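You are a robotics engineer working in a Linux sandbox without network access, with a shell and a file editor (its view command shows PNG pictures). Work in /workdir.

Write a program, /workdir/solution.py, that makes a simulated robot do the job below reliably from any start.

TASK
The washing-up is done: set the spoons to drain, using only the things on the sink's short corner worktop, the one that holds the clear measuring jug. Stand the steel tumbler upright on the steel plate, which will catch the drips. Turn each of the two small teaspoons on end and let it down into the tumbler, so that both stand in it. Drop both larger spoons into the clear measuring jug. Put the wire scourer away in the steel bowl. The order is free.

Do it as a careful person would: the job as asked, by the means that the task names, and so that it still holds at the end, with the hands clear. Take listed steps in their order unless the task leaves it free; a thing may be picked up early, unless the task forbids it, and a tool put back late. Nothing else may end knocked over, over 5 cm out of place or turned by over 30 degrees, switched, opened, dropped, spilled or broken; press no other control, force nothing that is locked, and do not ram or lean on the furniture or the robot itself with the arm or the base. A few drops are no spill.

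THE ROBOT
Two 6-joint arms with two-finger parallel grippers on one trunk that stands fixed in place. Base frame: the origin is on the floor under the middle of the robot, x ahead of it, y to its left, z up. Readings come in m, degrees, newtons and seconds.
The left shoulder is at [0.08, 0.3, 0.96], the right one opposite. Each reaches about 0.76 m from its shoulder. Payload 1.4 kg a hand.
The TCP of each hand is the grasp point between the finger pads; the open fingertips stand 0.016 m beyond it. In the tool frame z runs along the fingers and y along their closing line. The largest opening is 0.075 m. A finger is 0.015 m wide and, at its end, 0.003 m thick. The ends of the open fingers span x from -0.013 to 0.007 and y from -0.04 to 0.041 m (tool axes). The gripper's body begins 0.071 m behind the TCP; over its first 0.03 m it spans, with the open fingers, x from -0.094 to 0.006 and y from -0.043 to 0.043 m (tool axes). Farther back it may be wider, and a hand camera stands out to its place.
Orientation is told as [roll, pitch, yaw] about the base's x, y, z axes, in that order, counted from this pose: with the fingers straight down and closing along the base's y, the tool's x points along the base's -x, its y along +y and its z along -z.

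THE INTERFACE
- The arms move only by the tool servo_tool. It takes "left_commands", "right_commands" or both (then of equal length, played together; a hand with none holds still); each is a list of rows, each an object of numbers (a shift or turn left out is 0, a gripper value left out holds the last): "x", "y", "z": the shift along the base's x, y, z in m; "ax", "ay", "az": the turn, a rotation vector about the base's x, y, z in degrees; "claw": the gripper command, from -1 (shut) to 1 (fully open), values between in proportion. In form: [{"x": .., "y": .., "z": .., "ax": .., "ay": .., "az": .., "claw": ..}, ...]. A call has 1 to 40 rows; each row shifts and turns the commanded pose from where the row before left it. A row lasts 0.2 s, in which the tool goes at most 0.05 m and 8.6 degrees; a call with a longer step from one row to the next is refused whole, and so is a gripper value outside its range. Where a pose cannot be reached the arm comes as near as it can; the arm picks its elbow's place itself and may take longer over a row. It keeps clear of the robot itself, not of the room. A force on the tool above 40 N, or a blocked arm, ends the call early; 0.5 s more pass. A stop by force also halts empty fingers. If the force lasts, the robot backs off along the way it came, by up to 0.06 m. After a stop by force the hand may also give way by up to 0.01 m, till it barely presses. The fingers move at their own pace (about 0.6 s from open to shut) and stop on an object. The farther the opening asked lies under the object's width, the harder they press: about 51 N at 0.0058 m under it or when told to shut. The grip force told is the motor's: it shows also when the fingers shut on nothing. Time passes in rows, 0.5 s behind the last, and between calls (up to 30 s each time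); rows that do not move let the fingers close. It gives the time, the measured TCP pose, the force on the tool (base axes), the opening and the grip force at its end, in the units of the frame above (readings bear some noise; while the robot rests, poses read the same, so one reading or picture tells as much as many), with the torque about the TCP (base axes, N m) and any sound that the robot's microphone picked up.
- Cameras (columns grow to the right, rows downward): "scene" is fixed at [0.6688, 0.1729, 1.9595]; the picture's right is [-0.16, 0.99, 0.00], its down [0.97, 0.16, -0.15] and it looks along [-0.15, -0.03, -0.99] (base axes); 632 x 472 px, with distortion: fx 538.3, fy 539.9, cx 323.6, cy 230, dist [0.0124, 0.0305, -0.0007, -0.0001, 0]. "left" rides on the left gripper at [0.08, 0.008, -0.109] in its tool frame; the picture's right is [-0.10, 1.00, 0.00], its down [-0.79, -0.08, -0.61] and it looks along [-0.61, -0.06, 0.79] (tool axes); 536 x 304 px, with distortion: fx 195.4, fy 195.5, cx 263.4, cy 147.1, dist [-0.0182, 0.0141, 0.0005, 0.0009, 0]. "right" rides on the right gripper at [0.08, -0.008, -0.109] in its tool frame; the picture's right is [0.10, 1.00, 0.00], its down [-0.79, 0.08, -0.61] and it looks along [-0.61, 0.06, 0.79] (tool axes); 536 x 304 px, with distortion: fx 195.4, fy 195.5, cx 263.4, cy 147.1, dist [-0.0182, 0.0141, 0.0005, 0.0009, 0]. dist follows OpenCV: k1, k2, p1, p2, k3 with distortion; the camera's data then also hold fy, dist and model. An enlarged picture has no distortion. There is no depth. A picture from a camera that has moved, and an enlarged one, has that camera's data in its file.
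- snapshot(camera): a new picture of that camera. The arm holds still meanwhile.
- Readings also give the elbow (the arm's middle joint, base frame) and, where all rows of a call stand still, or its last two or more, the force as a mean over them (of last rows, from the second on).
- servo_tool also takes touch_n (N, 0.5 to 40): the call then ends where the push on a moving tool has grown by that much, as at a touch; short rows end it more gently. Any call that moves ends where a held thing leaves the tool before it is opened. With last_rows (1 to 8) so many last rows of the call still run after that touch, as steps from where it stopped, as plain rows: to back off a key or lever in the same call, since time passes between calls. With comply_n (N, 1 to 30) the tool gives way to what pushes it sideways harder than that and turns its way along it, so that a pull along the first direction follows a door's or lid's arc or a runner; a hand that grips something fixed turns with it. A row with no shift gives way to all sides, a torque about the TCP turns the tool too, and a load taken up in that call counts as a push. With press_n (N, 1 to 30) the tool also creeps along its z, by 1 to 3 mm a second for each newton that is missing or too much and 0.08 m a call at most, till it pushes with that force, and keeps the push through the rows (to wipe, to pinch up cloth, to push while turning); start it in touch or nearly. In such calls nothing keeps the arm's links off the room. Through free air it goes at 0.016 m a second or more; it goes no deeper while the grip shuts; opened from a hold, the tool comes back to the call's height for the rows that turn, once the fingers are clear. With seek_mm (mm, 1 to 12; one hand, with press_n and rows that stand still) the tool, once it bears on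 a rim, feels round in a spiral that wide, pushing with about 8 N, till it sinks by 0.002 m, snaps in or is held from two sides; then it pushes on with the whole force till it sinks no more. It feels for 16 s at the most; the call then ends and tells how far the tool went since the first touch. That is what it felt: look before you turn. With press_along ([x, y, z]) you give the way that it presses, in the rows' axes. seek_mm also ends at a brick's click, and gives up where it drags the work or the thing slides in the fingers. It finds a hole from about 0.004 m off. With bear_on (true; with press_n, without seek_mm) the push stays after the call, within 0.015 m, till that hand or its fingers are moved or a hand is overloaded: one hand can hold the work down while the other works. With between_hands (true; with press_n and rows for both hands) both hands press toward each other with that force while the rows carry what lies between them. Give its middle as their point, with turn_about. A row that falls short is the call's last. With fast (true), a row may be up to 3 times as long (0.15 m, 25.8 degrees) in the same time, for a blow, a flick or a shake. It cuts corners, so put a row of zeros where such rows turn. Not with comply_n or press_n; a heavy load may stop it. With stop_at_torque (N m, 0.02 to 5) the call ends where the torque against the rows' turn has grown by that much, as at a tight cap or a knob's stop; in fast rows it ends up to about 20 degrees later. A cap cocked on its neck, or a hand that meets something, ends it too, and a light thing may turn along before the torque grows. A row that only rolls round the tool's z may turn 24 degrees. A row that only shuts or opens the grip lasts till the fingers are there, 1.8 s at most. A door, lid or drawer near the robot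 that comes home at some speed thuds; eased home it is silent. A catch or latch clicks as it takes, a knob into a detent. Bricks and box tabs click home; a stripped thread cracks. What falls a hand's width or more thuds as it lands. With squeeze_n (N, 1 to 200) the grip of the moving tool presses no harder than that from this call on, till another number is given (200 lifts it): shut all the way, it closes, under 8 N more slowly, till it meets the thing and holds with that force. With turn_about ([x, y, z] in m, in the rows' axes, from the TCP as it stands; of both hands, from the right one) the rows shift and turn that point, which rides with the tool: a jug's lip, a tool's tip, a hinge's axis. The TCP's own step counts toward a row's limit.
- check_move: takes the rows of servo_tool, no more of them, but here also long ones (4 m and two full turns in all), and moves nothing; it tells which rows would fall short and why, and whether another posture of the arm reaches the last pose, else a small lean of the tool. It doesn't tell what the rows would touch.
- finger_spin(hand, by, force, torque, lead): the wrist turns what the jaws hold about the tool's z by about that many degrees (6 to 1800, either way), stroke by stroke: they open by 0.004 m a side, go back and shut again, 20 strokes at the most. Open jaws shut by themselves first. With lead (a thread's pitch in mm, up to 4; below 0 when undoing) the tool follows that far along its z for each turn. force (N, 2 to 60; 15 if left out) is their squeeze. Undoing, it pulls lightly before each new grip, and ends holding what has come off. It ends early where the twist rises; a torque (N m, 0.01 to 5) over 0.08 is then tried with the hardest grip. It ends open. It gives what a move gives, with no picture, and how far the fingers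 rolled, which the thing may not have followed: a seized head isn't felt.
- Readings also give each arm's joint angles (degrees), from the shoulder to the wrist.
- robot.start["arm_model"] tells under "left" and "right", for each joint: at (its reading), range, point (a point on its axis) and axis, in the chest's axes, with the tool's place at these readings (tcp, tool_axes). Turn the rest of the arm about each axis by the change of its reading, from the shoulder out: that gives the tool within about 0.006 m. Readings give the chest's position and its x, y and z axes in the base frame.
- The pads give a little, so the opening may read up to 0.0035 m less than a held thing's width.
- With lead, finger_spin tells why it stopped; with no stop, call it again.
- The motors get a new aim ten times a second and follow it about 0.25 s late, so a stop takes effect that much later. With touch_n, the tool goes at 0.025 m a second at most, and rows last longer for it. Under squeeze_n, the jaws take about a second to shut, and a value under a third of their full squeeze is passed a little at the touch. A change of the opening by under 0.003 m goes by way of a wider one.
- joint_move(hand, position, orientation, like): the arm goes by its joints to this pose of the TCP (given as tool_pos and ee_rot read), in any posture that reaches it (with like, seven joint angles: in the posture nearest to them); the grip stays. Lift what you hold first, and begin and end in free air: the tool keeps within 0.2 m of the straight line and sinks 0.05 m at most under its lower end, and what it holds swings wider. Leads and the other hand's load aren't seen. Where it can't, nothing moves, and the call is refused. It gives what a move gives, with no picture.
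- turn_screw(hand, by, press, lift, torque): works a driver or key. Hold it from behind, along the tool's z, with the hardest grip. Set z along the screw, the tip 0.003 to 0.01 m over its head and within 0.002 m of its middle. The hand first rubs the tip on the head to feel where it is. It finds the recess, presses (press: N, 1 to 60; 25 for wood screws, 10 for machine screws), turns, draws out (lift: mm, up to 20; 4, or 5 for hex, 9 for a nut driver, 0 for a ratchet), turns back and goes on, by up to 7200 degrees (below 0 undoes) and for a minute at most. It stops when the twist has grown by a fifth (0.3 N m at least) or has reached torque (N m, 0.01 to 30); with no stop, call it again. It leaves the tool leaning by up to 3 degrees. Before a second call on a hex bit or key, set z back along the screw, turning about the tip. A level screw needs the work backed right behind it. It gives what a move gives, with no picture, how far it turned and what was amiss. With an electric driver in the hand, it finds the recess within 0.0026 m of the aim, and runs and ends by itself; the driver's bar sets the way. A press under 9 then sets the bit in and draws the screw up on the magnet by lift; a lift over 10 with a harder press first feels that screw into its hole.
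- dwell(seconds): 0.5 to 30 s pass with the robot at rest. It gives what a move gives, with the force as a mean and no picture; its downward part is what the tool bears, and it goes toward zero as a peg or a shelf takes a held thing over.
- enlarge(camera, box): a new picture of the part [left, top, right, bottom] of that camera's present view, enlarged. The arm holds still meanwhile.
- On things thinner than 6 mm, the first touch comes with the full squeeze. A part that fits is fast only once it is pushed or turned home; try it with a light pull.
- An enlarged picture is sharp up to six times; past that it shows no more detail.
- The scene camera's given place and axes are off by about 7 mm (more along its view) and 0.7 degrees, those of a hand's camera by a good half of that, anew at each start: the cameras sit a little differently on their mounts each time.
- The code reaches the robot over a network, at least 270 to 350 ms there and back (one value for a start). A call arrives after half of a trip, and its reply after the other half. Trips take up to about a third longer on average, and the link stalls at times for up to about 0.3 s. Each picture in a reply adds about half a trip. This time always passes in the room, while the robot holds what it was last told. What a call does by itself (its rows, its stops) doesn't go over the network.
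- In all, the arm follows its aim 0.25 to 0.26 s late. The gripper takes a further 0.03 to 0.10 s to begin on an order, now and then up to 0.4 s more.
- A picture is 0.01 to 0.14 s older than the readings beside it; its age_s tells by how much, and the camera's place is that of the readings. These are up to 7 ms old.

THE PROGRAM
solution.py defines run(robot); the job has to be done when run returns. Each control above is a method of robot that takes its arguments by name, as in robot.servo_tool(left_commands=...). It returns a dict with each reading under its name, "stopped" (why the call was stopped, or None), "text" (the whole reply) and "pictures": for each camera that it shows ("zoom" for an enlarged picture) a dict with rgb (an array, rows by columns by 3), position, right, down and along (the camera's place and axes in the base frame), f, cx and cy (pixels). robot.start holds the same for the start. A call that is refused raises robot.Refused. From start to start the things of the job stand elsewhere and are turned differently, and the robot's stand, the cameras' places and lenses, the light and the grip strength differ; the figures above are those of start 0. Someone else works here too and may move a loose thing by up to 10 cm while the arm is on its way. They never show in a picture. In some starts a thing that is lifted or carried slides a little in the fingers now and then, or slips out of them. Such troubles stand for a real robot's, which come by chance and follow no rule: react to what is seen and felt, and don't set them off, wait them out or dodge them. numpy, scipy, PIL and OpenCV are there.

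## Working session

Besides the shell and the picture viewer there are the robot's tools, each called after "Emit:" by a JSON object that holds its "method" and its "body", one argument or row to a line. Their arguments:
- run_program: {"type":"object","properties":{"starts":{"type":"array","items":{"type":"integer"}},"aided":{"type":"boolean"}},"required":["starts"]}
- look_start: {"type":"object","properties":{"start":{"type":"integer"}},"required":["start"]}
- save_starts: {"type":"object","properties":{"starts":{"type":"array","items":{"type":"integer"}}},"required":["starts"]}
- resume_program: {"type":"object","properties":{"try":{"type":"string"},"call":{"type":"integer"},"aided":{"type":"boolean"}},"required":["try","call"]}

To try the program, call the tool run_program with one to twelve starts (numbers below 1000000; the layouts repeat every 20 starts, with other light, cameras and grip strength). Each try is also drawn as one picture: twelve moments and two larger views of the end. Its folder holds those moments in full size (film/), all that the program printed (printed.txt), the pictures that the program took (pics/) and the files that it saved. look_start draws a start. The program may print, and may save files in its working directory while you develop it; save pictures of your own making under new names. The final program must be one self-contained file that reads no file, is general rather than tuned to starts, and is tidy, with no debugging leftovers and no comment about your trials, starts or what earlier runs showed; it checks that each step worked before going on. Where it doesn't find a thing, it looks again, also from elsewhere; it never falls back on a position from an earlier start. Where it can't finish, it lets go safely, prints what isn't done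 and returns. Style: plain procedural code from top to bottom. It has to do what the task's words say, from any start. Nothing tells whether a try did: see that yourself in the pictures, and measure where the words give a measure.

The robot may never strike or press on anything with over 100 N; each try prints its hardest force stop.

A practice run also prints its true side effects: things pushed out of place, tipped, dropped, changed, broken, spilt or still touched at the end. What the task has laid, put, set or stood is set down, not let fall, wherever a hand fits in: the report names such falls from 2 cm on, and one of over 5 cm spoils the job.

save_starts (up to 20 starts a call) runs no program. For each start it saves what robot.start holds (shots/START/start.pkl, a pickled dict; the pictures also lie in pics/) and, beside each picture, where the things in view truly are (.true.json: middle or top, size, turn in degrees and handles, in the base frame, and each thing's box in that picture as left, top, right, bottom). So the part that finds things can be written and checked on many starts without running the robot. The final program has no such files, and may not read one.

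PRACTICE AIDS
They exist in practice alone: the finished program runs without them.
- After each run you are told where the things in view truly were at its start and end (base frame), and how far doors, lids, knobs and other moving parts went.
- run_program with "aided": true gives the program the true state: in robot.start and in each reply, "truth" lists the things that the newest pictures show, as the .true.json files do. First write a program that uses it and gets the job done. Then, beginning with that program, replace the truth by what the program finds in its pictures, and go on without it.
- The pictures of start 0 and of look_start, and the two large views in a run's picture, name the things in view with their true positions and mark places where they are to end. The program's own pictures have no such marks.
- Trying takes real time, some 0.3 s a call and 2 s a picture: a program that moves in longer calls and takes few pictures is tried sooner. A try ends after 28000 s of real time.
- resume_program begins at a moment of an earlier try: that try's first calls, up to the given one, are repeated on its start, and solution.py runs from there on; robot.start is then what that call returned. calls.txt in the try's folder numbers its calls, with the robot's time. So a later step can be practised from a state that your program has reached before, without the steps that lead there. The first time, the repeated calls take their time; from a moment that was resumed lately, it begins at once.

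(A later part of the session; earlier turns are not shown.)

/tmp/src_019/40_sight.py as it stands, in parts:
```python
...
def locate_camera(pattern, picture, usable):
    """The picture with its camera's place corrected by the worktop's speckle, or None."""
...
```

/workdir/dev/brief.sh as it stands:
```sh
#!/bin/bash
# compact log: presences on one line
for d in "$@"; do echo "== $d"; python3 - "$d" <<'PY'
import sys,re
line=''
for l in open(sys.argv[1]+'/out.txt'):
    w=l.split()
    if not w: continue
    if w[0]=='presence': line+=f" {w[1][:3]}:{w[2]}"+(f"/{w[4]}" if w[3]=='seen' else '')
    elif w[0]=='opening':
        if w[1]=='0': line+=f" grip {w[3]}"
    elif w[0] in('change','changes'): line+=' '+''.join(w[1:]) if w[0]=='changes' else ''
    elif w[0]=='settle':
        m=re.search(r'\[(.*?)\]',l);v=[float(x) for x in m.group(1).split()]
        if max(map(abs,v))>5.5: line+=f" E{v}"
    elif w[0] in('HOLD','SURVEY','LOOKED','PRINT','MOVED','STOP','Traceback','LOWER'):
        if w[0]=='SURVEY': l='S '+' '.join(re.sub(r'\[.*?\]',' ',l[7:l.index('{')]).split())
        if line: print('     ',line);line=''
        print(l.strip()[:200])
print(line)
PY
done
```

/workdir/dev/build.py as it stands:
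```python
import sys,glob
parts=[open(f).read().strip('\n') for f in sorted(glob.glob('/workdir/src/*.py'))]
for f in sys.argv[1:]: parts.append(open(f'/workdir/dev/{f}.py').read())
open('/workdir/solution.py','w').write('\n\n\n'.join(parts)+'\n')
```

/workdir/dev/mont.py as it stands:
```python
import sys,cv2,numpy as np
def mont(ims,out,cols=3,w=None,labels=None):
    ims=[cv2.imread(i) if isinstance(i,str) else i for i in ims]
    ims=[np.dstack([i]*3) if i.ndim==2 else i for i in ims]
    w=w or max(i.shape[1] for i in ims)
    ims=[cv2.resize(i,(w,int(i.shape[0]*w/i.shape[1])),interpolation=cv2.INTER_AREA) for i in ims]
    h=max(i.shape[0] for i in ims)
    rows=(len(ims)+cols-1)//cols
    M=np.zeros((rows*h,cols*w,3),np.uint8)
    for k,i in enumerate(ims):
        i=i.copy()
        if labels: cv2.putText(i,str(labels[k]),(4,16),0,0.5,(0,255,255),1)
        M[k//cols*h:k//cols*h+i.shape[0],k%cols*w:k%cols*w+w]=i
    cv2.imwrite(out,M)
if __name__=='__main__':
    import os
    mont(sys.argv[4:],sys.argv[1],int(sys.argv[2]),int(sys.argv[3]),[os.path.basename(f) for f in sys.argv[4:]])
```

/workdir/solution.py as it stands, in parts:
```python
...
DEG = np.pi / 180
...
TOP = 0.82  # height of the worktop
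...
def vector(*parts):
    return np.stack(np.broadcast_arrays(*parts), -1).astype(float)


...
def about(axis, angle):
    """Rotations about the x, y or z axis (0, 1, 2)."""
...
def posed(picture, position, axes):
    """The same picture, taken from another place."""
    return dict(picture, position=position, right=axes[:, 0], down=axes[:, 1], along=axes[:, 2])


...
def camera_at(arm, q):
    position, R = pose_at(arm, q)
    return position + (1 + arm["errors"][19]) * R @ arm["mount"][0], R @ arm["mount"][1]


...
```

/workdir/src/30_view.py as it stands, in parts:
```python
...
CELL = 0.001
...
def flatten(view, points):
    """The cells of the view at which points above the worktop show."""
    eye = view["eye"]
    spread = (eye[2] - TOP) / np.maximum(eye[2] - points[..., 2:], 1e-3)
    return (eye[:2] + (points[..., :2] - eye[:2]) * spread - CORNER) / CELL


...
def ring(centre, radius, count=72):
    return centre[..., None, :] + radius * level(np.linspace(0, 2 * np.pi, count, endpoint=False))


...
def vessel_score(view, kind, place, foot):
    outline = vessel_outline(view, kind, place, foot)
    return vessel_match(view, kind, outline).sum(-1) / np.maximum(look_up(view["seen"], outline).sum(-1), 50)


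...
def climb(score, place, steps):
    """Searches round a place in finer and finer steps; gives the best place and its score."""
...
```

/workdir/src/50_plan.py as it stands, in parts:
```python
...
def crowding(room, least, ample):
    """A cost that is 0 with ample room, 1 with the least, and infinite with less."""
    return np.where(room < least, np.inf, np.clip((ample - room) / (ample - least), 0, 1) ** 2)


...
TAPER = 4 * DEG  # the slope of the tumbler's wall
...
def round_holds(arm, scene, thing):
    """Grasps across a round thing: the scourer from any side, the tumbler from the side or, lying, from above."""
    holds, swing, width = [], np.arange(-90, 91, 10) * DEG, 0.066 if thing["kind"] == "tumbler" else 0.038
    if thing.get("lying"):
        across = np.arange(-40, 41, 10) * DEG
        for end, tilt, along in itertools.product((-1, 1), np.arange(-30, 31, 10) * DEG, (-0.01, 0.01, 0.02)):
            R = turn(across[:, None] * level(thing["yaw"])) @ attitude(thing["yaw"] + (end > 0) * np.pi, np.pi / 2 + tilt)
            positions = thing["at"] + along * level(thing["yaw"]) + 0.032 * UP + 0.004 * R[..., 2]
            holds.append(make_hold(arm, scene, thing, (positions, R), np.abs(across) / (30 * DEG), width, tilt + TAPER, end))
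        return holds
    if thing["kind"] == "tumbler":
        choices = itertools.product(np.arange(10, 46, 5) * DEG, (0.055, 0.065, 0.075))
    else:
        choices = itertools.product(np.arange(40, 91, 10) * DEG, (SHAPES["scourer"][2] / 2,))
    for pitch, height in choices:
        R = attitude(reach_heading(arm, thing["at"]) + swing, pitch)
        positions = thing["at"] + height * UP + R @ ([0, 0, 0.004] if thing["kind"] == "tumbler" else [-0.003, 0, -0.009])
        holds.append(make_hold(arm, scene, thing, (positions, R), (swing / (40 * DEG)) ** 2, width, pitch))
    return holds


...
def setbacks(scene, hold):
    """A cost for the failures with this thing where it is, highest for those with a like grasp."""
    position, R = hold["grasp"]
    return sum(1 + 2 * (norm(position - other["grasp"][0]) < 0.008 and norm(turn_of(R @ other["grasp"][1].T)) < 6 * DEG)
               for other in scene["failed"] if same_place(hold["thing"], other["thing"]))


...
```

```bash
cd /workdir; bash dev/brief.sh runs/024_start1 runs/024_start7 runs/024_start11 runs/024_start18 | grep -v "^S " | cut -c1-170; python3 - <<'E'
import sys,glob;sys.path.insert(0,'dev')
from mont import mont
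mont([sorted(glob.glob(f'runs/024_start{s}/pics/*_scene.png'))[-1] for s in (11,18)],'view/a.png',2,632,[11,18])
E
```

```text
== runs/024_start1
       [('jug',0),('tumbler',0)]
LOOKED left 6 [-0.69  0.35 -0.87 -0.32  1.58 -2.12  0.58] 9 9 n31 t68.4
       tum:0.97 tum:0.97 tum:0.97 tum:0.96 tum:0.92 tum:0.84 tum:0.78 grip 0.0654
MOVED tumbler [435. 498. 851.] tilt 86 from [459. 498. 866.] hand 0.126 n 64 t 126.8
       [('jug',0),('tumbler',1960)]
HOLD scourer left cost 0.0/1.5 beta 70 end -1 lever 0.027 width 0.0380  n73 t133.1
       sco:0.56 sco:0.55 sco:0.58 sco:0.52 grip 0.0373 bow:0.92
LOWER -2/5 0/6 2/7 -1/6 4/10 err [ 1. -1.  4.] gap 15  entry off [-1. -1. -1.] low -10 tilt 16 n94 t182.2
       [('jug',0),('tumbler',0)]
HOLD spoon left cost 0.7/2.1 beta -10 end 1 lever 0.137 width 0.0104  n107 t194.8
       spo:0.82/49 spo:0.80/48 spo:0.79/50 spo:0.74/50 grip 0.0096 jug:0.47
LOWER 4/-8 -3/-10 -1/-11 -1/4 0/5 -2/4 -1/4 -1/4 -1/4 -2/4 err [ 0. -0. -2.] gap 25  entry off [-4. -2.  1.] low -2 tilt 72/72 n134 t254.6
       [('jug',1387),('tumbler',0)]
HOLD spoon left cost 0.9/2.3 beta -20 end -1 lever 0.164 width 0.0389  n147 t267.1
       spo:0.46/48 spo:0.40/46 spo:0.45/47 spo:0.47/48 grip 0.0371 jug:0.47
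LOWER 3/-11 -0/-12 -1/-12 1/4 -1/3 -1/3 0/3 -2/2 -0/3 -1/3 0/3 -2/2 0/2 err [-0. -1.  0.] gap 16  entry off [-3.  2.  4.] low 1 tilt 78/78 n178 t338.4
MOVED spoon [672. 174. 908.] tilt 67 from [666. 162. 910.] hand 0.104 n 181 t 342.0
       [('jug',2654),('tumbler',0)]
HOLD tumbler left cost 2.0/12.4 beta -26 end 1 lever 0.035 width 0.0660 RELAY n191 t351.1
       tum:0.79 tum:0.68 tum:0.59 tum:0.48 E[-4.1, 2.2, -9.1] grip 0.0626
LOWER -2/2 -2/2 4/8 err [ 2. -1.  4.] gap 3  n209 t400.1
       [('jug',286),('tumbler',1301)]
HOLD tumbler left cost 0.0/6.6 beta -16 end 1 lever 0.020 width 0.0660 RELAY n220 t410.1
       tum:0.79 tum:0.77 tum:0.77 tum:0.70 grip 0.0612
LOWER 1/4 -1/3 -1/2 err [ 0.  0. -1.] gap 2  n236 t453.2
       [('jug',102),('tumbler',1324)]
HOLD tumbler left cost 0.3/0.5 beta 34 end -1 lever 0.054 width 0.0660  n247 t465.8
       tum:0.68 tum:0.62 tum:0.68 tum:0.40 grip 0.0631 pla:0.92
LOWER 1/2 -0/4 3/7 err [3. 1. 3.] gap 4  entry off [ 3. -1. -1.] low -1 tilt 0 n267 t519.5
       [('jug',187),('tumbler',519)]
HOLD teaspoon left cost 0.5/0.8 beta 0 end -1 lever 0.115 width 0.0288  n280 t533.3
       tea:0.67/60 tea:0.61/58 tea:0.61/60 tea:0.61/58 grip 0.0271 tum:0.05
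PRINT put: the tumbler no longer shows where it was n299 t576.7
LOWER -0/2 0/2 -1/2 err [ 0. -0. -1.] gap 2  entry off [ 2. -4.  3.] low -3 tilt 1/0 n304 t591.7
       [('jug',3),('tumbler',0)]
HOLD teaspoon left cost 1.6/1.9 beta -10 end -1 lever 0.119 width 0.0288  n315 t601.9
       tea:0.60/58 tea:0.59/56 tea:0.57/57 tea:0.53/57 grip 0.0268 tum:0.05
LOWER 1/6 1/7 -1/6 2/7 -1/6 -0/5 0/6 err [0. 1. 0.] gap 14  entry off [ 1. -0.  0.] low -1 tilt 77/78 n338 t656.1
       [('jug',57),('tumbler',304)]
HOLD teaspoon left cost 1.1/1.7 beta 0 end 1 lever 0.098 width 0.0077  n351 t670.3
       tea:0.79/64 tea:0.80/63 tea:0.78/63 tea:0.78/64 grip 0.0065 tum:0.17
LOWER -1/-10 -2/-11 0/5 1/6 0/6 -0/6 0/6 1/7 -3/6 err [-1.  0. -3.] gap 11  entry off [-0.  3.  0.] low -1 tilt 77/78 n378 t732.9
       [('jug',2),('tumbler',777)]
PRINT The job is done. n391 t747.2

== runs/024_start7
       [('jug',0),('tumbler',0)]
LOOKED left 6 [-0.06 -0.31 -0.08  3.4  -0.15  2.77  0.61] 9 9 n27 t69.7
       tum:0.97 tum:0.97 tum:0.97 tum:0.96 tum:0.95 tum:0.90 tum:0.85 grip 0.0625
       [('jug',0),('tumbler',1299)]
HOLD scourer left cost 0.0/3.1 beta 60 end -1 lever 0.027 width 0.0380  n66 t134.0
       sco:0.53 sco:0.55 sco:0.55 sco:0.55 grip 0.036 bow:0.92
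LOWER -9/-9 -2/-12 -5/7 -5/-4 -1/10 err [ 1. -1. -1.] gap 10  entry off [-6.  2. -3.] low -13 tilt 16 n87 t188.1
       [('jug',0),('tumbler',0)]
HOLD spoon left cost 0.6/1.0 beta -10 end -1 lever 0.160 width 0.0389  n98 t200.8
       spo:0.51/44 spo:0.45/44 spo:0.41/44 spo:0.34/45 grip 0.0385 jug:0.64
LOWER -10/-19 -1/-20 -0/-20 0/-20 0/-19 3/-16 -1/2 0/3 -2/4 2/5 -0/5 err [ 0.  0. -0.] gap 16  entry off [-3.  1. -1.] low -2 tilt 84/84 n127 t269.9
MOVED spoon [787. 183. 904.] tilt 54 from [765. 185. 929.] hand 0.112 n 130 t 273.5
       [('jug',1778),('tumbler',0)]
HOLD spoon left cost 0.9/2.1 beta -20 end -1 lever 0.164 width 0.0389  n138 t283.7
       spo:0.47/44 spo:0.37/44 spo:0.37/44 spo:0.40/44 grip 0.0375 jug:0.82
LOWER -8/-21 -3/-20 -1/-20 -2/-19 3/-16 0/3 1/4 -2/4 -5/4 -3/4 -1/4 -1/4 0/4 err [-0. -0.  0.] gap 16  entry off [-4. -2. -4.] low -5 tilt 84/84 n171 t369.2
MOVED spoon [791. 194. 908.] tilt 59 from [787. 183. 904.] hand 0.112 n 174 t 373.0
       [('jug',1922),('tumbler',0)]
HOLD tumbler left cost 0.0/6.8 beta -16 end -1 lever 0.057 width 0.0660 RELAY n182 t383.7
       tum:0.72 tum:0.73 tum:0.56 tum:0.76 grip 0.0633
LOWER -1/3 -0/3 -1/3 err [ 1.  0. -1.] gap 4  n201 t432.9
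       [('jug',84),('tumbler',1806)]
HOLD tumbler left cost 0.1/0.2 beta 24 end -1 lever 0.065 width 0.0660  n210 t442.1
       tum:0.53 tum:0.54 tum:0.52 tum:0.37 grip 0.0645 pla:0.93
LOWER -2/-1 -2/-0 3/4 err [2. 1. 3.] gap 5  entry off [ 4. -1. -2.] low -2 tilt 0 n230 t491.5
       [('jug',72),('tumbler',756)]
HOLD teaspoon left cost 0.5/0.8 beta 0 end -1 lever 0.115 width 0.0288  n241 t504.6
       tea:0.77/54 tea:0.70/52 tea:0.66/54 tea:0.61/54 grip 0.0273 tum:0.07
PRINT put: the tumbler no longer shows where it was n257 t543.1
LOWER 1/1 1/4 -1/3 err [-2. -0. -1.] gap 4  entry off [-2. -0.  2.] low -3 tilt 0/0 n262 t557.3
       [('jug',2),('tumbler',0)]
HOLD teaspoon left cost 1.6/1.9 beta -10 end -1 lever 0.119 width 0.0288  n271 t567.4
       tea:0.68/52 tea:0.62/52 tea:0.08/52
PRINT take: the teaspoon no longer shows where it was n278 t594.3
       [('jug',0),('tumbler',0)]
HOLD teaspoon left cost 0.1/8.2 beta -10 end -1 lever 0.072 width 0.0052  n286 t604.7
       tea:0.57/63 tea:0.63/63 tea:0.63/58 tea:0.49/54 grip 0.0047 tum:0.52
LOWER 1/4 -1/4 -2/4 -2/3 -2/3 -2/3 err [-0. -0. -2.] gap 35  entry off [-1. -0.  2.] low -0 tilt 72/73 n309 t660.2
       [('jug',0),('tumbler',540)]
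HOLD teaspoon left cost 0.5/0.8 beta 0 end -1 lever 0.115 width 0.0288  n320 t673.9
       tea:0.72/54 tea:0.63/54 tea:0.68/54 tea:0.62/54 grip 0.0274 tum:0.44
LOWER 4/4 -2/4 0/4 -1/4 -1/4 -0/3 1/5 -1/4 -1/2 -0/3 err [ 1. -1. -0.] gap 14  entry off [-0. -1.  2.] low 0 tilt 78/78 n347 t736.7
       [('jug',4),('tumbler',1072)]
PRINT The job is done. n358 t749.8

== runs/024_start11
       [('jug',0),('tumbler',0)]
LOOKED left 6 [ 0.62  0.51 -0.76 -0.44 -1.24  0.38  0.6 ] 9 9 n31 t70.0
       tum:0.97 tum:0.97 tum:0.97 tum:0.97 tum:0.97 tum:0.97 tum:0.96 grip 0.065
       [('jug',0),('tumbler',1003)]
HOLD tumbler left cost 2.4/3.1 beta 24 end -1 lever 0.065 width 0.0660  n71 t129.1
       tum:0.74 tum:0.55 tum:0.56 tum:0.25 E[-1.4, 4.8, -8.7]
MOVED plate [747. 419. 830.] tilt 0 from [735. 412. 830.] hand 0.137 n 88 t 170.8
       grip 0.0673
PRINT put: the load can't be put down as it is held n89 t174.0
LOWER -5/-3 3/2 err [ 3. -1.  3.] gap 12  entry off [-14.  13. -12.] low -26 tilt 85 n91 t177.2
       [('jug',0),('tumbler',1917)]
HOLD tumbler left cost 1.0/1.8 beta 24 end -1 lever 0.065 width 0.0660  n102 t188.4
       tum:0.77 tum:0.56 tum:0.57 tum:0.37 E[-0.4, 2.8, -6.6] grip 0.066 pla:0.36
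LOWER -2/2 2/8 14/23 err [ 5.  0. 15.] gap 16  entry off [  2.  -6. -13.] low -14 tilt 4 n125 t250.8
       [('jug',0),('tumbler',545)]
HOLD teaspoon left cost 2.6/3.1 beta -10 end -1 lever 0.119 width 0.0288  n138 t264.9
       tea:0.67/59 tea:0.65/58 tea:0.63/60 tea:0.62/58 grip 0.0272 tum:0.84
LOWER -3/1 -3/1 -2/1 -1/2 -3/2 -3/2 -3/2 -1/2 err [-0. -0. -1.] gap 13  entry off [-0. -1.  4.] low 4 tilt 84/84 n161 t321.8
       [('jug',0),('tumbler',340)]
HOLD teaspoon left cost 0.6/1.4 beta -10 end -1 lever 0.119 width 0.0288  n174 t337.1
       tea:0.66/59 tea:0.62/58 tea:0.58/59 tea:0.55/58 grip 0.0274 tum:0.76
LOWER 4/6 0/10 -4/7 -2/1 -3/-0 -2/1 -2/3 -3/2 -4/1 -1/1 err [ 0. -1. -1.] gap 14  entry off [ 1. -2.  5.] low 4 tilt 84/84 n200 t403.3
       [('jug',0),('tumbler',761)]
       [('jug',0),('tumbler',0)]
LOOKED right 4 [ 0.24  0.73  0.04 -0.89 -0.3  -0.2   0.84] 7 7 n231 t471.1
HOLD scourer right cost 1.0/7.4 beta 50 end -1 lever 0.027 width 0.0380  n231 t471.1
       sco:0.04
PRINT take: the scourer no longer shows where it was n234 t491.5
       [('jug',0),('tumbler',0)]
HOLD scourer right cost 1.0/7.7 beta 50 end -1 lever 0.027 width 0.0380  n244 t502.4
       sco:0.43 sco:0.26 sco:0.25 sco:0.15 grip 0.0368 bow:0.91
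LOWER -2/6 4/10 -3/7 -2/7 -5/6 err [-1.  0. -5.] gap 12  entry off [-2.  1. -4.] low -11 tilt 19 n267 t567.2
       [('jug',0),('tumbler',0)]
HOLD spoon left cost 0.7/1.9 beta -10 end 1 lever 0.137 width 0.0104  n280 t581.2
       spo:0.78/51 spo:0.77/50 spo:0.76/52 spo:0.76/52 grip 0.0099 jug:0.78
LOWER -8/-15 -2/-17 3/-14 -3/2 1/3 -2/3 -2/3 -2/3 -2/3 -3/3 err [ 0. -1. -3.] gap 24  entry off [-1. -3.  3.] low -0 tilt 72/72 n307 t644.9
       [('jug',1478),('tumbler',0)]
HOLD spoon left cost 0.7/3.2 beta -10 end 1 lever 0.137 width 0.0104  n320 t659.2
       spo:0.80/52 spo:0.77/51 spo:0.82/51 spo:0.78/52 grip 0.0101 jug:0.79
LOWER -4/-15 -0/-15 -0/-15 1/-14 -0/2 -1/2 -2/2 -3/2 -2/2 -3/2 -1/2 -1/2 err [-0.  0. -1.] gap 25  entry off [-3. -1.  2.] low 0 tilt 77/77 n347 t731.3
       [('jug',1815),('tumbler',0)]
PRINT The job is done. n360 t745.1

== runs/024_start18
       [('jug',0),('tumbler',0)]
LOOKED left 6 [ 0.17  0.48 -1.16 -5.61 -0.24 -0.62  0.34] 9 9 n33 t71.6
       tum:0.98 tum:0.97 tum:0.97 tum:0.97 tum:0.97 tum:0.97 tum:0.97 grip 0.0655
MOVED tumbler [690. 172. 851.] tilt 86 from [637. 232. 851.] hand 0.196 n 63 t 124.4
       [('jug',0),('tumbler',2008)]
       [('jug',0),('tumbler',0)]
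LOOKED right 4 [-0.59  0.25  0.34  3.11  1.56  2.06 -0.08] 9 9 n90 t180.6
HOLD scourer right cost 1.0/2.8 beta 60 end -1 lever 0.027 width 0.0380  n90 t180.6
       sco:0.57 sco:0.50 sco:0.51 sco:0.39 grip 0.0361 bow:0.91
LOWER -5/2 -2/-8 -0/-8 -4/8 -2/8 err [-0. -0. -2.] gap 9  entry off [-1.  2.  1.] low -4 tilt 8 n112 t234.4
       [('jug',0),('tumbler',0)]
HOLD spoon left cost 0.1/9.9 beta -10 end -1 lever 0.081 width 0.0081 RELAY n125 t247.3
       spo:0.59/67 spo:0.58/62 spo:0.56/59 spo:0.63/56 grip 0.007
LOWER -2/2 -1/4 -3/4 err [-0.  0. -3.] gap 3  n142 t290.6
       [('jug',0),('tumbler',0)]
HOLD spoon left cost 0.4/10.8 beta -20 end -1 lever 0.085 width 0.0081 RELAY n153 t301.3
       spo:0.54/65 spo:0.01/62
PRINT take: the spoon no longer shows where it was n158 t326.2
       [('jug',0),('tumbler',0)]
HOLD spoon left cost 0.4/10.9 beta -20 end -1 lever 0.085 width 0.0081 RELAY n168 t336.0
       spo:0.64/65 spo:0.64/62 spo:0.65/57 spo:0.59/56 grip 0.0067
LOWER -2/3 -3/2 -1/4 err [-1.  0. -1.] gap 4  n185 t381.6
       [('jug',0),('tumbler',0)]
PRINT Not done: the tumbler has not been brought to the plate. n196 t391.0
PRINT Not done: the spoon has not been brought to the jug. n196 t391.0
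PRINT Not done: the spoon has not been brought to the jug. n196 t391.0
PRINT Not done: the teaspoon has not been brought to the tumbler. n196 t391.0
PRINT Not done: the teaspoon has not been brought to the tumbler. n196 t391.0
```

View /workdir/view/a.png

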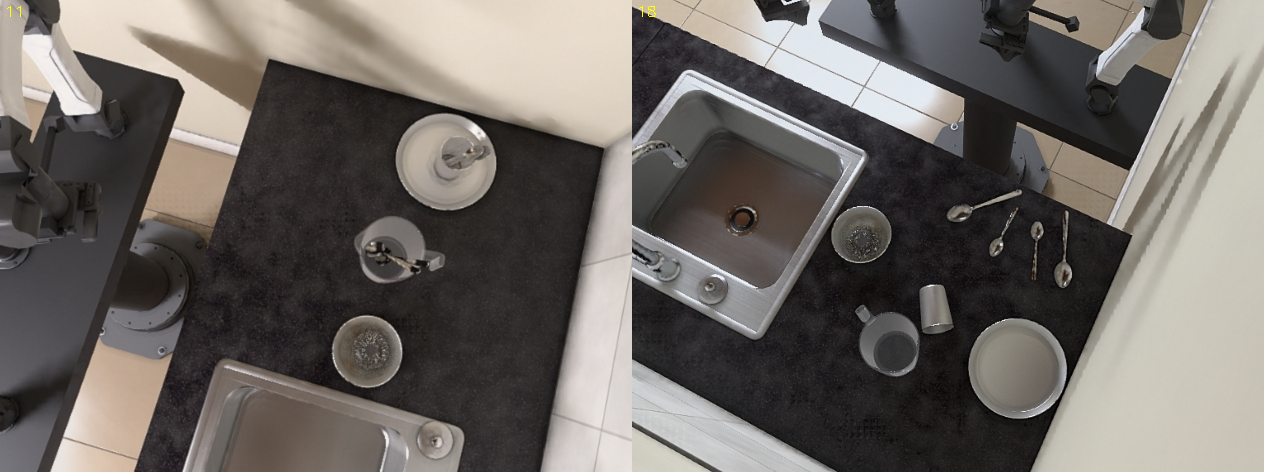

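```bash
cd /workdir; diff -ru /tmp/src_019 src | grep -v "^ " | cut -c1-160; python3 dev/build.py; python3 -m pyflakes solution.py 2>&1 | head; awk 'length>125{print FILENAME": "FNR": "length}' solution.py; wc -l solution.py
```

```text
diff -ru /tmp/src_019/20_arm.py src/20_arm.py
--- /tmp/src_019/20_arm.py	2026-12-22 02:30:59.841827173 +0000
+++ src/20_arm.py	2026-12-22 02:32:15.142092885 +0000
@@ -188,8 +188,8 @@
-    for pose in list(zip(*straight(start, end, 2 + int(norm(end[0] - start[0]) / 0.015))))[1:]:
+    for done, pose in enumerate(list(zip(*straight(start, end, 2 + int(norm(end[0] - start[0]) / 0.015))))[1:]):
-        if held_up(arm) > 0.016:
+        if done and held_up(arm) > 0.016 and tool_pose(arm)[0][2] > pose[0][2] + 0.006:
diff -ru /tmp/src_019/30_view.py src/30_view.py
--- /tmp/src_019/30_view.py	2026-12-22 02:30:59.842220078 +0000
+++ src/30_view.py	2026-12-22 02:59:58.103538168 +0000
@@ -157,6 +157,25 @@
+def lying_outline(view, place):
+    """The cells round a tumbler that lies on its side at (x, y, yaw), with its rim toward the yaw."""
+    foot, rim, height, _ = SHAPES["tumbler"]
+    along, across = np.clip(np.sqrt(2) * AROUND, -1, 1).T[..., None]
+    middle, axis = vector(place[..., :1], place[..., 1:2], TOP + (foot + rim) / 2), level(place[..., 2:])
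+    side = unit(np.cross(view["eye"] - middle, axis))
+    facing = np.sign(np.sum((view["eye"] - middle) * axis, -1, keepdims=True))
+    outward_of_axis = across * side + facing * along * np.sqrt(1 - across ** 2) * np.cross(side, axis)
+    return flatten(view, middle + along * height / 2 * axis + (foot + rim + along * (rim - foot)) / 2 * outward_of_axis)
+
+
+def lying_score(view, place):
+    """The outline has to match, and what is inside it has to be brighter than the worktop."""
+    loop = lying_outline(view, place)
+    match, inner = contrast(view, loop), 0.7 * loop + 0.3 * loop.mean(-2, keepdims=True)
+    bright = np.mean(look_up(view["light"], inner) > np.log(100), -1)
+    return bright * np.maximum(match, -0.5 * match).sum(-1) / np.maximum(look_up(view["seen"], loop).sum(-1), 70)
+
+
@@ -212,6 +231,8 @@
+    if thing.get("lying"):
+        return covered(view, body_points(thing))
@@ -292,6 +313,21 @@
+def find_tumbler(view, bounds):
+    """The best match for the tumbler, upright or on its side; in that case its two long sides are looked for."""
+    best = find_vessel(view, bounds, "tumbler")
+    edges = cv2.resize(view["edges"], None, fx=0.5, fy=0.5, interpolation=cv2.INTER_AREA)
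+    points, yaws = cell_points(view, TOP + SHAPES["tumbler"][0])[::2, ::2], np.arange(0, 360, 6) * DEG
+    loops, sides = lying_outline(view, vector(*view["eye"][:2], yaws)) / 2, np.abs(AROUND[:, 1]) > 0.75
+    values = np.array([sweep(edges, (loop - loop.mean(0))[sides], -outward(loop)[sides]) for loop in loops])
+    for (i, j), half_turn in itertools.product(peaks(values.max(0) * on_worktop(bounds, points, 0.0), 8, 3), (0, np.pi)):
+        place = np.r_[points[i, j, :2], yaws[np.argmax(values[:, i, j])] + half_turn]
+        place, score = climb(lambda p: lying_score(view, p), place, [0.003, 0.003, 2 * DEG])
+        if score > best["score"]:
+            best = {"kind": "tumbler", "at": np.r_[place[:2], TOP], "yaw": place[2], "lying": True, "score": score}
+    return best
+
+
@@ -384,8 +420,8 @@
-        thing = (find_scourer(rest, bounds) if kind == "scourer" else find_bowl(rest, bounds) if kind == "bowl"
-                 else find_vessel(rest, bounds, kind))
+        find = {"bowl": find_bowl, "tumbler": find_tumbler, "scourer": find_scourer}.get(kind)
+        thing = find(rest, bounds) if find else find_vessel(rest, bounds, kind)
@@ -407,7 +443,10 @@
-    match = vessel_match(view, kind, vessel_outline(view, kind, np.r_[at[:2], thing["scale"]], at[2]))
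+    if thing.get("lying"):
+        match = contrast(view, lying_outline(view, np.r_[at[:2], thing["yaw"]]))
+    else:
+        match = vessel_match(view, kind, vessel_outline(view, kind, np.r_[at[:2], thing["scale"]], at[2]))
diff -ru /tmp/src_019/50_plan.py src/50_plan.py
--- /tmp/src_019/50_plan.py	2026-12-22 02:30:59.842125223 +0000
+++ src/50_plan.py	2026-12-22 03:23:54.442451019 +0000
@@ -114,6 +114,7 @@
+TAPER = 4 * DEG  # the slope of the tumbler's wall
@@ -131,7 +132,7 @@
-            local = (local - height / 2 * UP) @ about(1, np.pi / 2).T + (foot + rim) / 2 * UP
+            local = (local - height / 2 * UP) @ about(1, np.pi / 2 - TAPER).T + (foot + rim) / 2 * UP
@@ -142,7 +143,9 @@
-    index, cost = choose(arm, apart_from(scene, thing), straight(above, poses, 4), costs, hand_shape(arm, opening))
+    way = straight(above, poses, 4)
+    costs = costs + 12 * crowding(joints_for(arm, way)[..., 2].min(0), JOINT_RANGES[0, 2], 48 * DEG)  # a stretched elbow
+    index, cost = choose(arm, apart_from(scene, thing), way, costs, hand_shape(arm, opening))
@@ -185,10 +188,10 @@
-        for tilt, along in itertools.product(np.arange(-40, 31, 10) * DEG, (0.01, 0.025)):
-            R = turn(across[:, None] * level(thing["yaw"])) @ attitude(thing["yaw"], np.pi / 2 + tilt)
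-            positions = thing["at"] + along * level(thing["yaw"]) + 0.03 * UP + 0 * R[..., 2]
-            holds.append(make_hold(arm, scene, thing, (positions, R), np.abs(across) / (30 * DEG), width, tilt))
+        for end, tilt, along in itertools.product((-1, 1), np.arange(-30, 31, 10) * DEG, (-0.01, 0.01, 0.02)):
+            R = turn(across[:, None] * level(thing["yaw"])) @ attitude(thing["yaw"] + (end > 0) * np.pi, np.pi / 2 + tilt)
+            positions = thing["at"] + along * level(thing["yaw"]) + 0.032 * UP + 0.004 * R[..., 2]
+            holds.append(make_hold(arm, scene, thing, (positions, R), np.abs(across) / (30 * DEG), width, tilt + TAPER, end))
@@ -251,11 +254,16 @@
+def lies(thing):
+    return thing["kind"] in LENGTHS or thing.get("lying")
+
+
-    """0 for a thing that lies near and in line with the arm, and about 1 for one that lies far or across."""
+    """0 for a thing that lies near and well: a spoon in line with the arm, the tumbler with its foot to the wall."""
-    return np.abs(np.sin(angle if thing["kind"] in LENGTHS else angle / 2)) + 10 * np.maximum(distance - 0.38, 0)
+    askew = np.sin(angle) if thing["kind"] in LENGTHS else 2 * np.sin(angle / 2 + np.pi / 4)
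+    return np.abs(askew) + 10 * np.maximum(distance - 0.38, 0)
@@ -269,8 +277,9 @@
-    costs = (3 * crowding(room, 0.01, 0.08) + 2 * norm(places - thing["at"]) + 0.1 * np.abs(yaw)
-             + 4 * awkwardness(arm, dict(thing, at=places, yaw=thing["yaw"] + yaw)))
+    awkward = awkwardness(arm, dict(thing, at=places, yaw=thing["yaw"] + yaw))
+    costs = 3 * crowding(room, 0.01, 0.08) + 2 * norm(places - thing["at"]) + 0.1 * np.abs(yaw) + 4 * awkward
+    costs[awkward > awkwardness(arm, thing) - 0.15] = np.inf
@@ -287,6 +296,11 @@
+def can_stand(hold):
+    """Whether raising the hand stands the load up: a spoon must be pinched level, the tumbler with its foot first."""
+    return abs(hold["grasp"][1][2, 1]) < 0.2 if hold["thing"]["kind"] in LENGTHS else hold["end"] < 0
+
+
@@ -294,19 +308,13 @@
-    lies = thing["kind"] in LENGTHS or thing.get("lying")
-        if hold["cost"] < least and not (thing["kind"] in LENGTHS and abs(sideways(hold)) > 0.2):
+        if hold["cost"] < least and can_stand(hold):
-        if lies and hold["cost"] + 6 < least and awkwardness(hold["arm"], thing) > 0.5:
+        if lies(thing) and hold["cost"] + 6 < least and awkwardness(hold["arm"], thing) > 0.5:
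-
-
-def sideways(hold):
-    """The slope of the line along which the fingers close."""
-    return hold["grasp"][1][2, 1]
diff -ru /tmp/src_019/60_job.py src/60_job.py
--- /tmp/src_019/60_job.py	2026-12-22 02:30:59.842177095 +0000
+++ src/60_job.py	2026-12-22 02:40:03.873056520 +0000
@@ -42,8 +42,8 @@
-    return thing["kind"] not in LENGTHS and any(norm((thing["at"] - target["at"])[:2]) < 0.055
-                                                for target in things_of(scene, TARGETS[thing["kind"]]))
+    return not lies(thing) and any(norm((thing["at"] - target["at"])[:2]) < 0.055
+                                   for target in things_of(scene, TARGETS[thing["kind"]]))
@@ -104,14 +104,14 @@
-def check_place(arm, scene, thing, view=None):
+def check_place(arm, scene, thing, view=None, margin=0.0):
-    if thing["kind"] in TARGETS.values():
+    if thing["kind"] in TARGETS.values() and not lies(thing):
-    shows = presence(view or look_from_hand(arm), thing) > LEAST_PRESENCE[thing["kind"]]
+    shows = presence(view or look_from_hand(arm), thing) > LEAST_PRESENCE[thing["kind"]] + margin
@@ -130,11 +130,22 @@
+def come_near(hold, scene):
+    """Brings the hand before the thing. The tumbler tips easily, so the hand comes down to it while watching it."""
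+    arm, thing, (position, R) = hold["arm"], hold["thing"], hold["above"]
+    stops = [(position + rise * UP, R) for rise in (0.085, 0.055, 0.03) if thing["kind"] == "tumbler" and not lies(thing)]
+    stops = [pose for pose in stops if spare_range(joints_for(arm, pose)) > 0] + [hold["above"]]
+    travel(arm, scene, joints_for(arm, stops[0]))
+    for pose in stops[1:]:
+        check_place(arm, scene, thing, margin=0.2)
+        slide_to(arm, pose, 1.5 * SLOW)
+
+
-    travel(arm, scene, joints_for(arm, hold["above"]))
+    come_near(hold, scene)
@@ -199,7 +210,8 @@
-    costs = np.abs(behind - 0.06) * 50 + rise * 10 + np.where(spare_range(joints_for(arm, (ends, R[None]))) < -3 * DEG, 9, 0)
+    costs = 50 * np.abs(behind - 0.06) + (10 if "lifted" in hold else -10) * rise
+    costs += 9 * (spare_range(joints_for(arm, (ends, R[None]))) < -3 * DEG)
@@ -232,7 +244,9 @@
-        for target in things_of(scene, TARGETS[thing["kind"]]) if 20 * waits < least else []:
+        for target in things_of(scene, TARGETS[thing["kind"]]):
+            if lies(target) or 20 * waits >= least:
+                continue
python3.13: No module named pyflakes
solution.py: 597: 127
solution.py: 678: 129
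solution.py: 1096: 127
solution.py: 1142: 130
solution.py: 1247: 127
1518 solution.py
```

```bash
cd /workdir; awk 'length>122{print FNR": "$0}' solution.py
```

```text
454:     base, rim = (flatten(view, ring(vector(place[..., 0], place[..., 1], foot + z), radius * place[..., 2, None, None], 96))
580:     return place + slope * x - y if name == "wall" else x - place - slope * y if name == "front" else y - place - slope * x
597:         place, score = climb(lambda p: vessel_score(view, kind, p, foot), np.r_[points[index][:2], 1], [0.0012, 0.0012, 0.012])
678:     sides, across, along = np.array([-1, 1])[:, None, None], np.arange(0.001, 0.011, CELL)[:, None], np.linspace(0.005, 0.03, 12)
886:         located = locate_camera(pattern, posed(picture, *camera_at(arm, arm["joints"] + sag * DEG * np.eye(6)[3])), usable)
975:         near = ((x - thing["at"][0]) ** 2 + (y - thing["at"][1]) ** 2 < (reach + sensed) ** 2) & (z < TOP + height + sensed)
1096:         costs = 2 * crowding(bite, 0.003, 0.008) + np.abs(across) / (12 * DEG) + (tilt / (30 * DEG)) ** 2 + (share > 0.7) * 0.5
1109:             holds.append(make_hold(arm, scene, thing, (positions, R), np.abs(across) / (30 * DEG), width, tilt + TAPER, end))
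1142:                         room * np.array([0, 0.55, -0.55] if target.get("spoons") else [0]), height * np.array([0.5, 1, 1.6, 2.4]))
1224:         holds += [dict(hold, cost=hold["cost"] + (arm["side"] == "right") + setbacks(scene, hold)) for hold in found if hold]
1247:              "right": [(25, 0.59, 1.06, 40, 90), (30, 0.52, 1.02, 55, 0), (35, 0.42, 1.01, 75, -60), (30, 0.44, 1.01, 70, 40)]}
```

```bash
cd /workdir; python3 - <<'E'
def sub(f,a,b):
    s=open(f).read();assert s.count(a)==1,(f,a,s.count(a));open(f,'w').write(s.replace(a,b))
V,S,P,J='src/30_view.py','src/40_sight.py','src/50_plan.py','src/60_job.py'
sub(V,'''    base, rim = (flatten(view, ring(vector(place[..., 0], place[..., 1], foot + z), radius * place[..., 2, None, None], 96))
''','''    x, y, scale = place[..., 0], place[..., 1], place[..., 2, None, None]
    base, rim = (flatten(view, ring(vector(x, y, foot + z), radius * scale, 96))
''')
sub(V,'''    return place + slope * x - y if name == "wall" else x - place - slope * y if name == "front" else y - place - slope * x
''','''    if name == "front":
        return x - place - slope * y
    return place + slope * x - y if name == "wall" else y - place - slope * x
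''')
sub(V,'''        place, score = climb(lambda p: vessel_score(view, kind, p, foot), np.r_[points[index][:2], 1], [0.0012, 0.0012, 0.012])
''','''        place = np.r_[points[index][:2], 1]
        place, score = climb(lambda p: vessel_score(view, kind, p, foot), place, [0.0012, 0.0012, 0.012])
''')
sub(V,'''    sides, across, along = np.array([-1, 1])[:, None, None], np.arange(0.001, 0.011, CELL)[:, None], np.linspace(0.005, 0.03, 12)
    axes = about(2, spoon["yaw"])
''','''    sides, across = np.array([-1, 1])[:, None, None], np.arange(0.001, 0.011, CELL)[:, None]
    along, axes = np.linspace(0.005, 0.03, 12), about(2, spoon["yaw"])
''')
sub(S,'''        located = locate_camera(pattern, posed(picture, *camera_at(arm, arm["joints"] + sag * DEG * np.eye(6)[3])), usable)
''','''        guess = camera_at(arm, arm["joints"] + sag * DEG * np.eye(6)[3])
        located = locate_camera(pattern, posed(picture, *guess), usable)
''')
sub(P,'''        near = ((x - thing["at"][0]) ** 2 + (y - thing["at"][1]) ** 2 < (reach + sensed) ** 2) & (z < TOP + height + sensed)
''','''        near = (x - thing["at"][0]) ** 2 + (y - thing["at"][1]) ** 2 < (reach + sensed) ** 2
        near &= z < TOP + height + sensed
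''')
sub(P,'''        costs = 2 * crowding(bite, 0.003, 0.008) + np.abs(across) / (12 * DEG) + (tilt / (30 * DEG)) ** 2 + (share > 0.7) * 0.5
''','''        costs = 2 * crowding(bite, 0.003, 0.008) + np.abs(across) / (12 * DEG) + (tilt / (30 * DEG)) ** 2
        costs += 0.5 * (share > 0.7)
''')
sub(P,'''        across = np.arange(-40, 41, 10) * DEG
        for end''','''        across = np.arange(-40, 41, 10) * DEG
        costs = np.abs(across) / (30 * DEG)
        for end''')
sub(P,'''(positions, R), np.abs(across) / (30 * DEG), width, tilt + TAPER, end))''','''(positions, R), costs, width, tilt + TAPER, end))''')
sub(P,'''                        room * np.array([0, 0.55, -0.55] if target.get("spoons") else [0]), height * np.array([0.5, 1, 1.6, 2.4]))''','''                        room * np.array([0, 0.55, -0.55] if target.get("spoons") else [0]),
                        height * np.array([0.5, 1, 1.6, 2.4]))''')
sub(P,'''        holds += [dict(hold, cost=hold["cost"] + (arm["side"] == "right") + setbacks(scene, hold)) for hold in found if hold]
''','''        holds += [dict(hold, cost=hold["cost"] + (arm["side"] == "right") + setbacks(scene, hold))
                  for hold in found if hold]
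''')
sub(J,'''(35, 0.42, 1.01, 75, -60), (30, 0.44, 1.01, 70, 40)]}''','''(35, 0.42, 1.01, 75, -60),
                       (30, 0.44, 1.01, 70, 40)]}''')
E
python3 dev/build.py; awk 'length>122{print FNR": "$0}' solution.py; export OMP_NUM_THREADS=1 OPENBLAS_NUM_THREADS=1; python3 dev/t_plan.py 0 5 17 | diff - <(cat /tmp/plan_b0.txt /tmp/plan_b1.txt | grep -E "^(0|5|17) ") | cut -c1-60,250-400; python3 dev/t_all.py 009_start0 014_start100_003; cp solution.py /tmp/final_025.py
```

```text
0a1,3
> 0 sco r c1.0/5.5 b60 o23,-0 L-24 p36 f8 | tum l c0.0/0.0 b9 b0 e1 l10 g0 o-12,0 L12 p12 f6 20s
> 5 sco l c0.0/4.8 b60 o23,-0 L-24 p36 f8 | tum l c0.0/0.0 bg0 o-12,0 L12 p12 f6 17s
> 17 sco r c1.0/3.2 b70 o14,0 L-20 p50 f5 | tum l c0.2/0.6 b1 l9 g0 o-12,-0 L18 p8 f12 19s
009_start0_003 pla 0.85 bow 0.88 jug 0.72 tum 0.96 sco 0.65 spo 0.83 tea 0.80 tea 0.78 spo 0.72 | lying 4 10.7s
009_start0_186 pla 0.85 bow 0.88 jug 0.72 tum 0.75 sco 0.66 | lying 0 13.3s
Traceback (most recent call last):
  File "/workdir/dev/t_plan.py", line 34, in <module>
    tg=get(tk)[0];h=plan_step(arms if kind=='scourer' else arms[:1],scene,t,tg);o.append(describe(h,scene))
                                                                                         ~~~~~~~~^^^^^^^^^
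  File "/workdir/dev/t_plan.py", line 20, in describe
    if t['kind'] in LENGTHS: s+=f" e{h['end']} l{norm(lower_end(h))*100:.0f} g{np.arcsin(sideways(h))/DEG:.0f}"
                                                                                         ^^^^^^^^
NameError: name 'sideways' is not defined
Traceback (most recent call last):
  File "/workdir/dev/t_all.py", line 8, in <module>
    scene={'bounds':b,'things':[],'put away':{},'failed':[{'lifted':1}]};find_things(v,scene,[]);found=scene['things'];o=f[9:-4];off=found[0]['at']-[t for t in th if t['kind']=='plate'][0]['at']
                                                                                                                                                    ~~~~~~~~~~~~~~~~~~~~~~~~~~~~~~~~~~~~~^^^
IndexError: list index out of range
```

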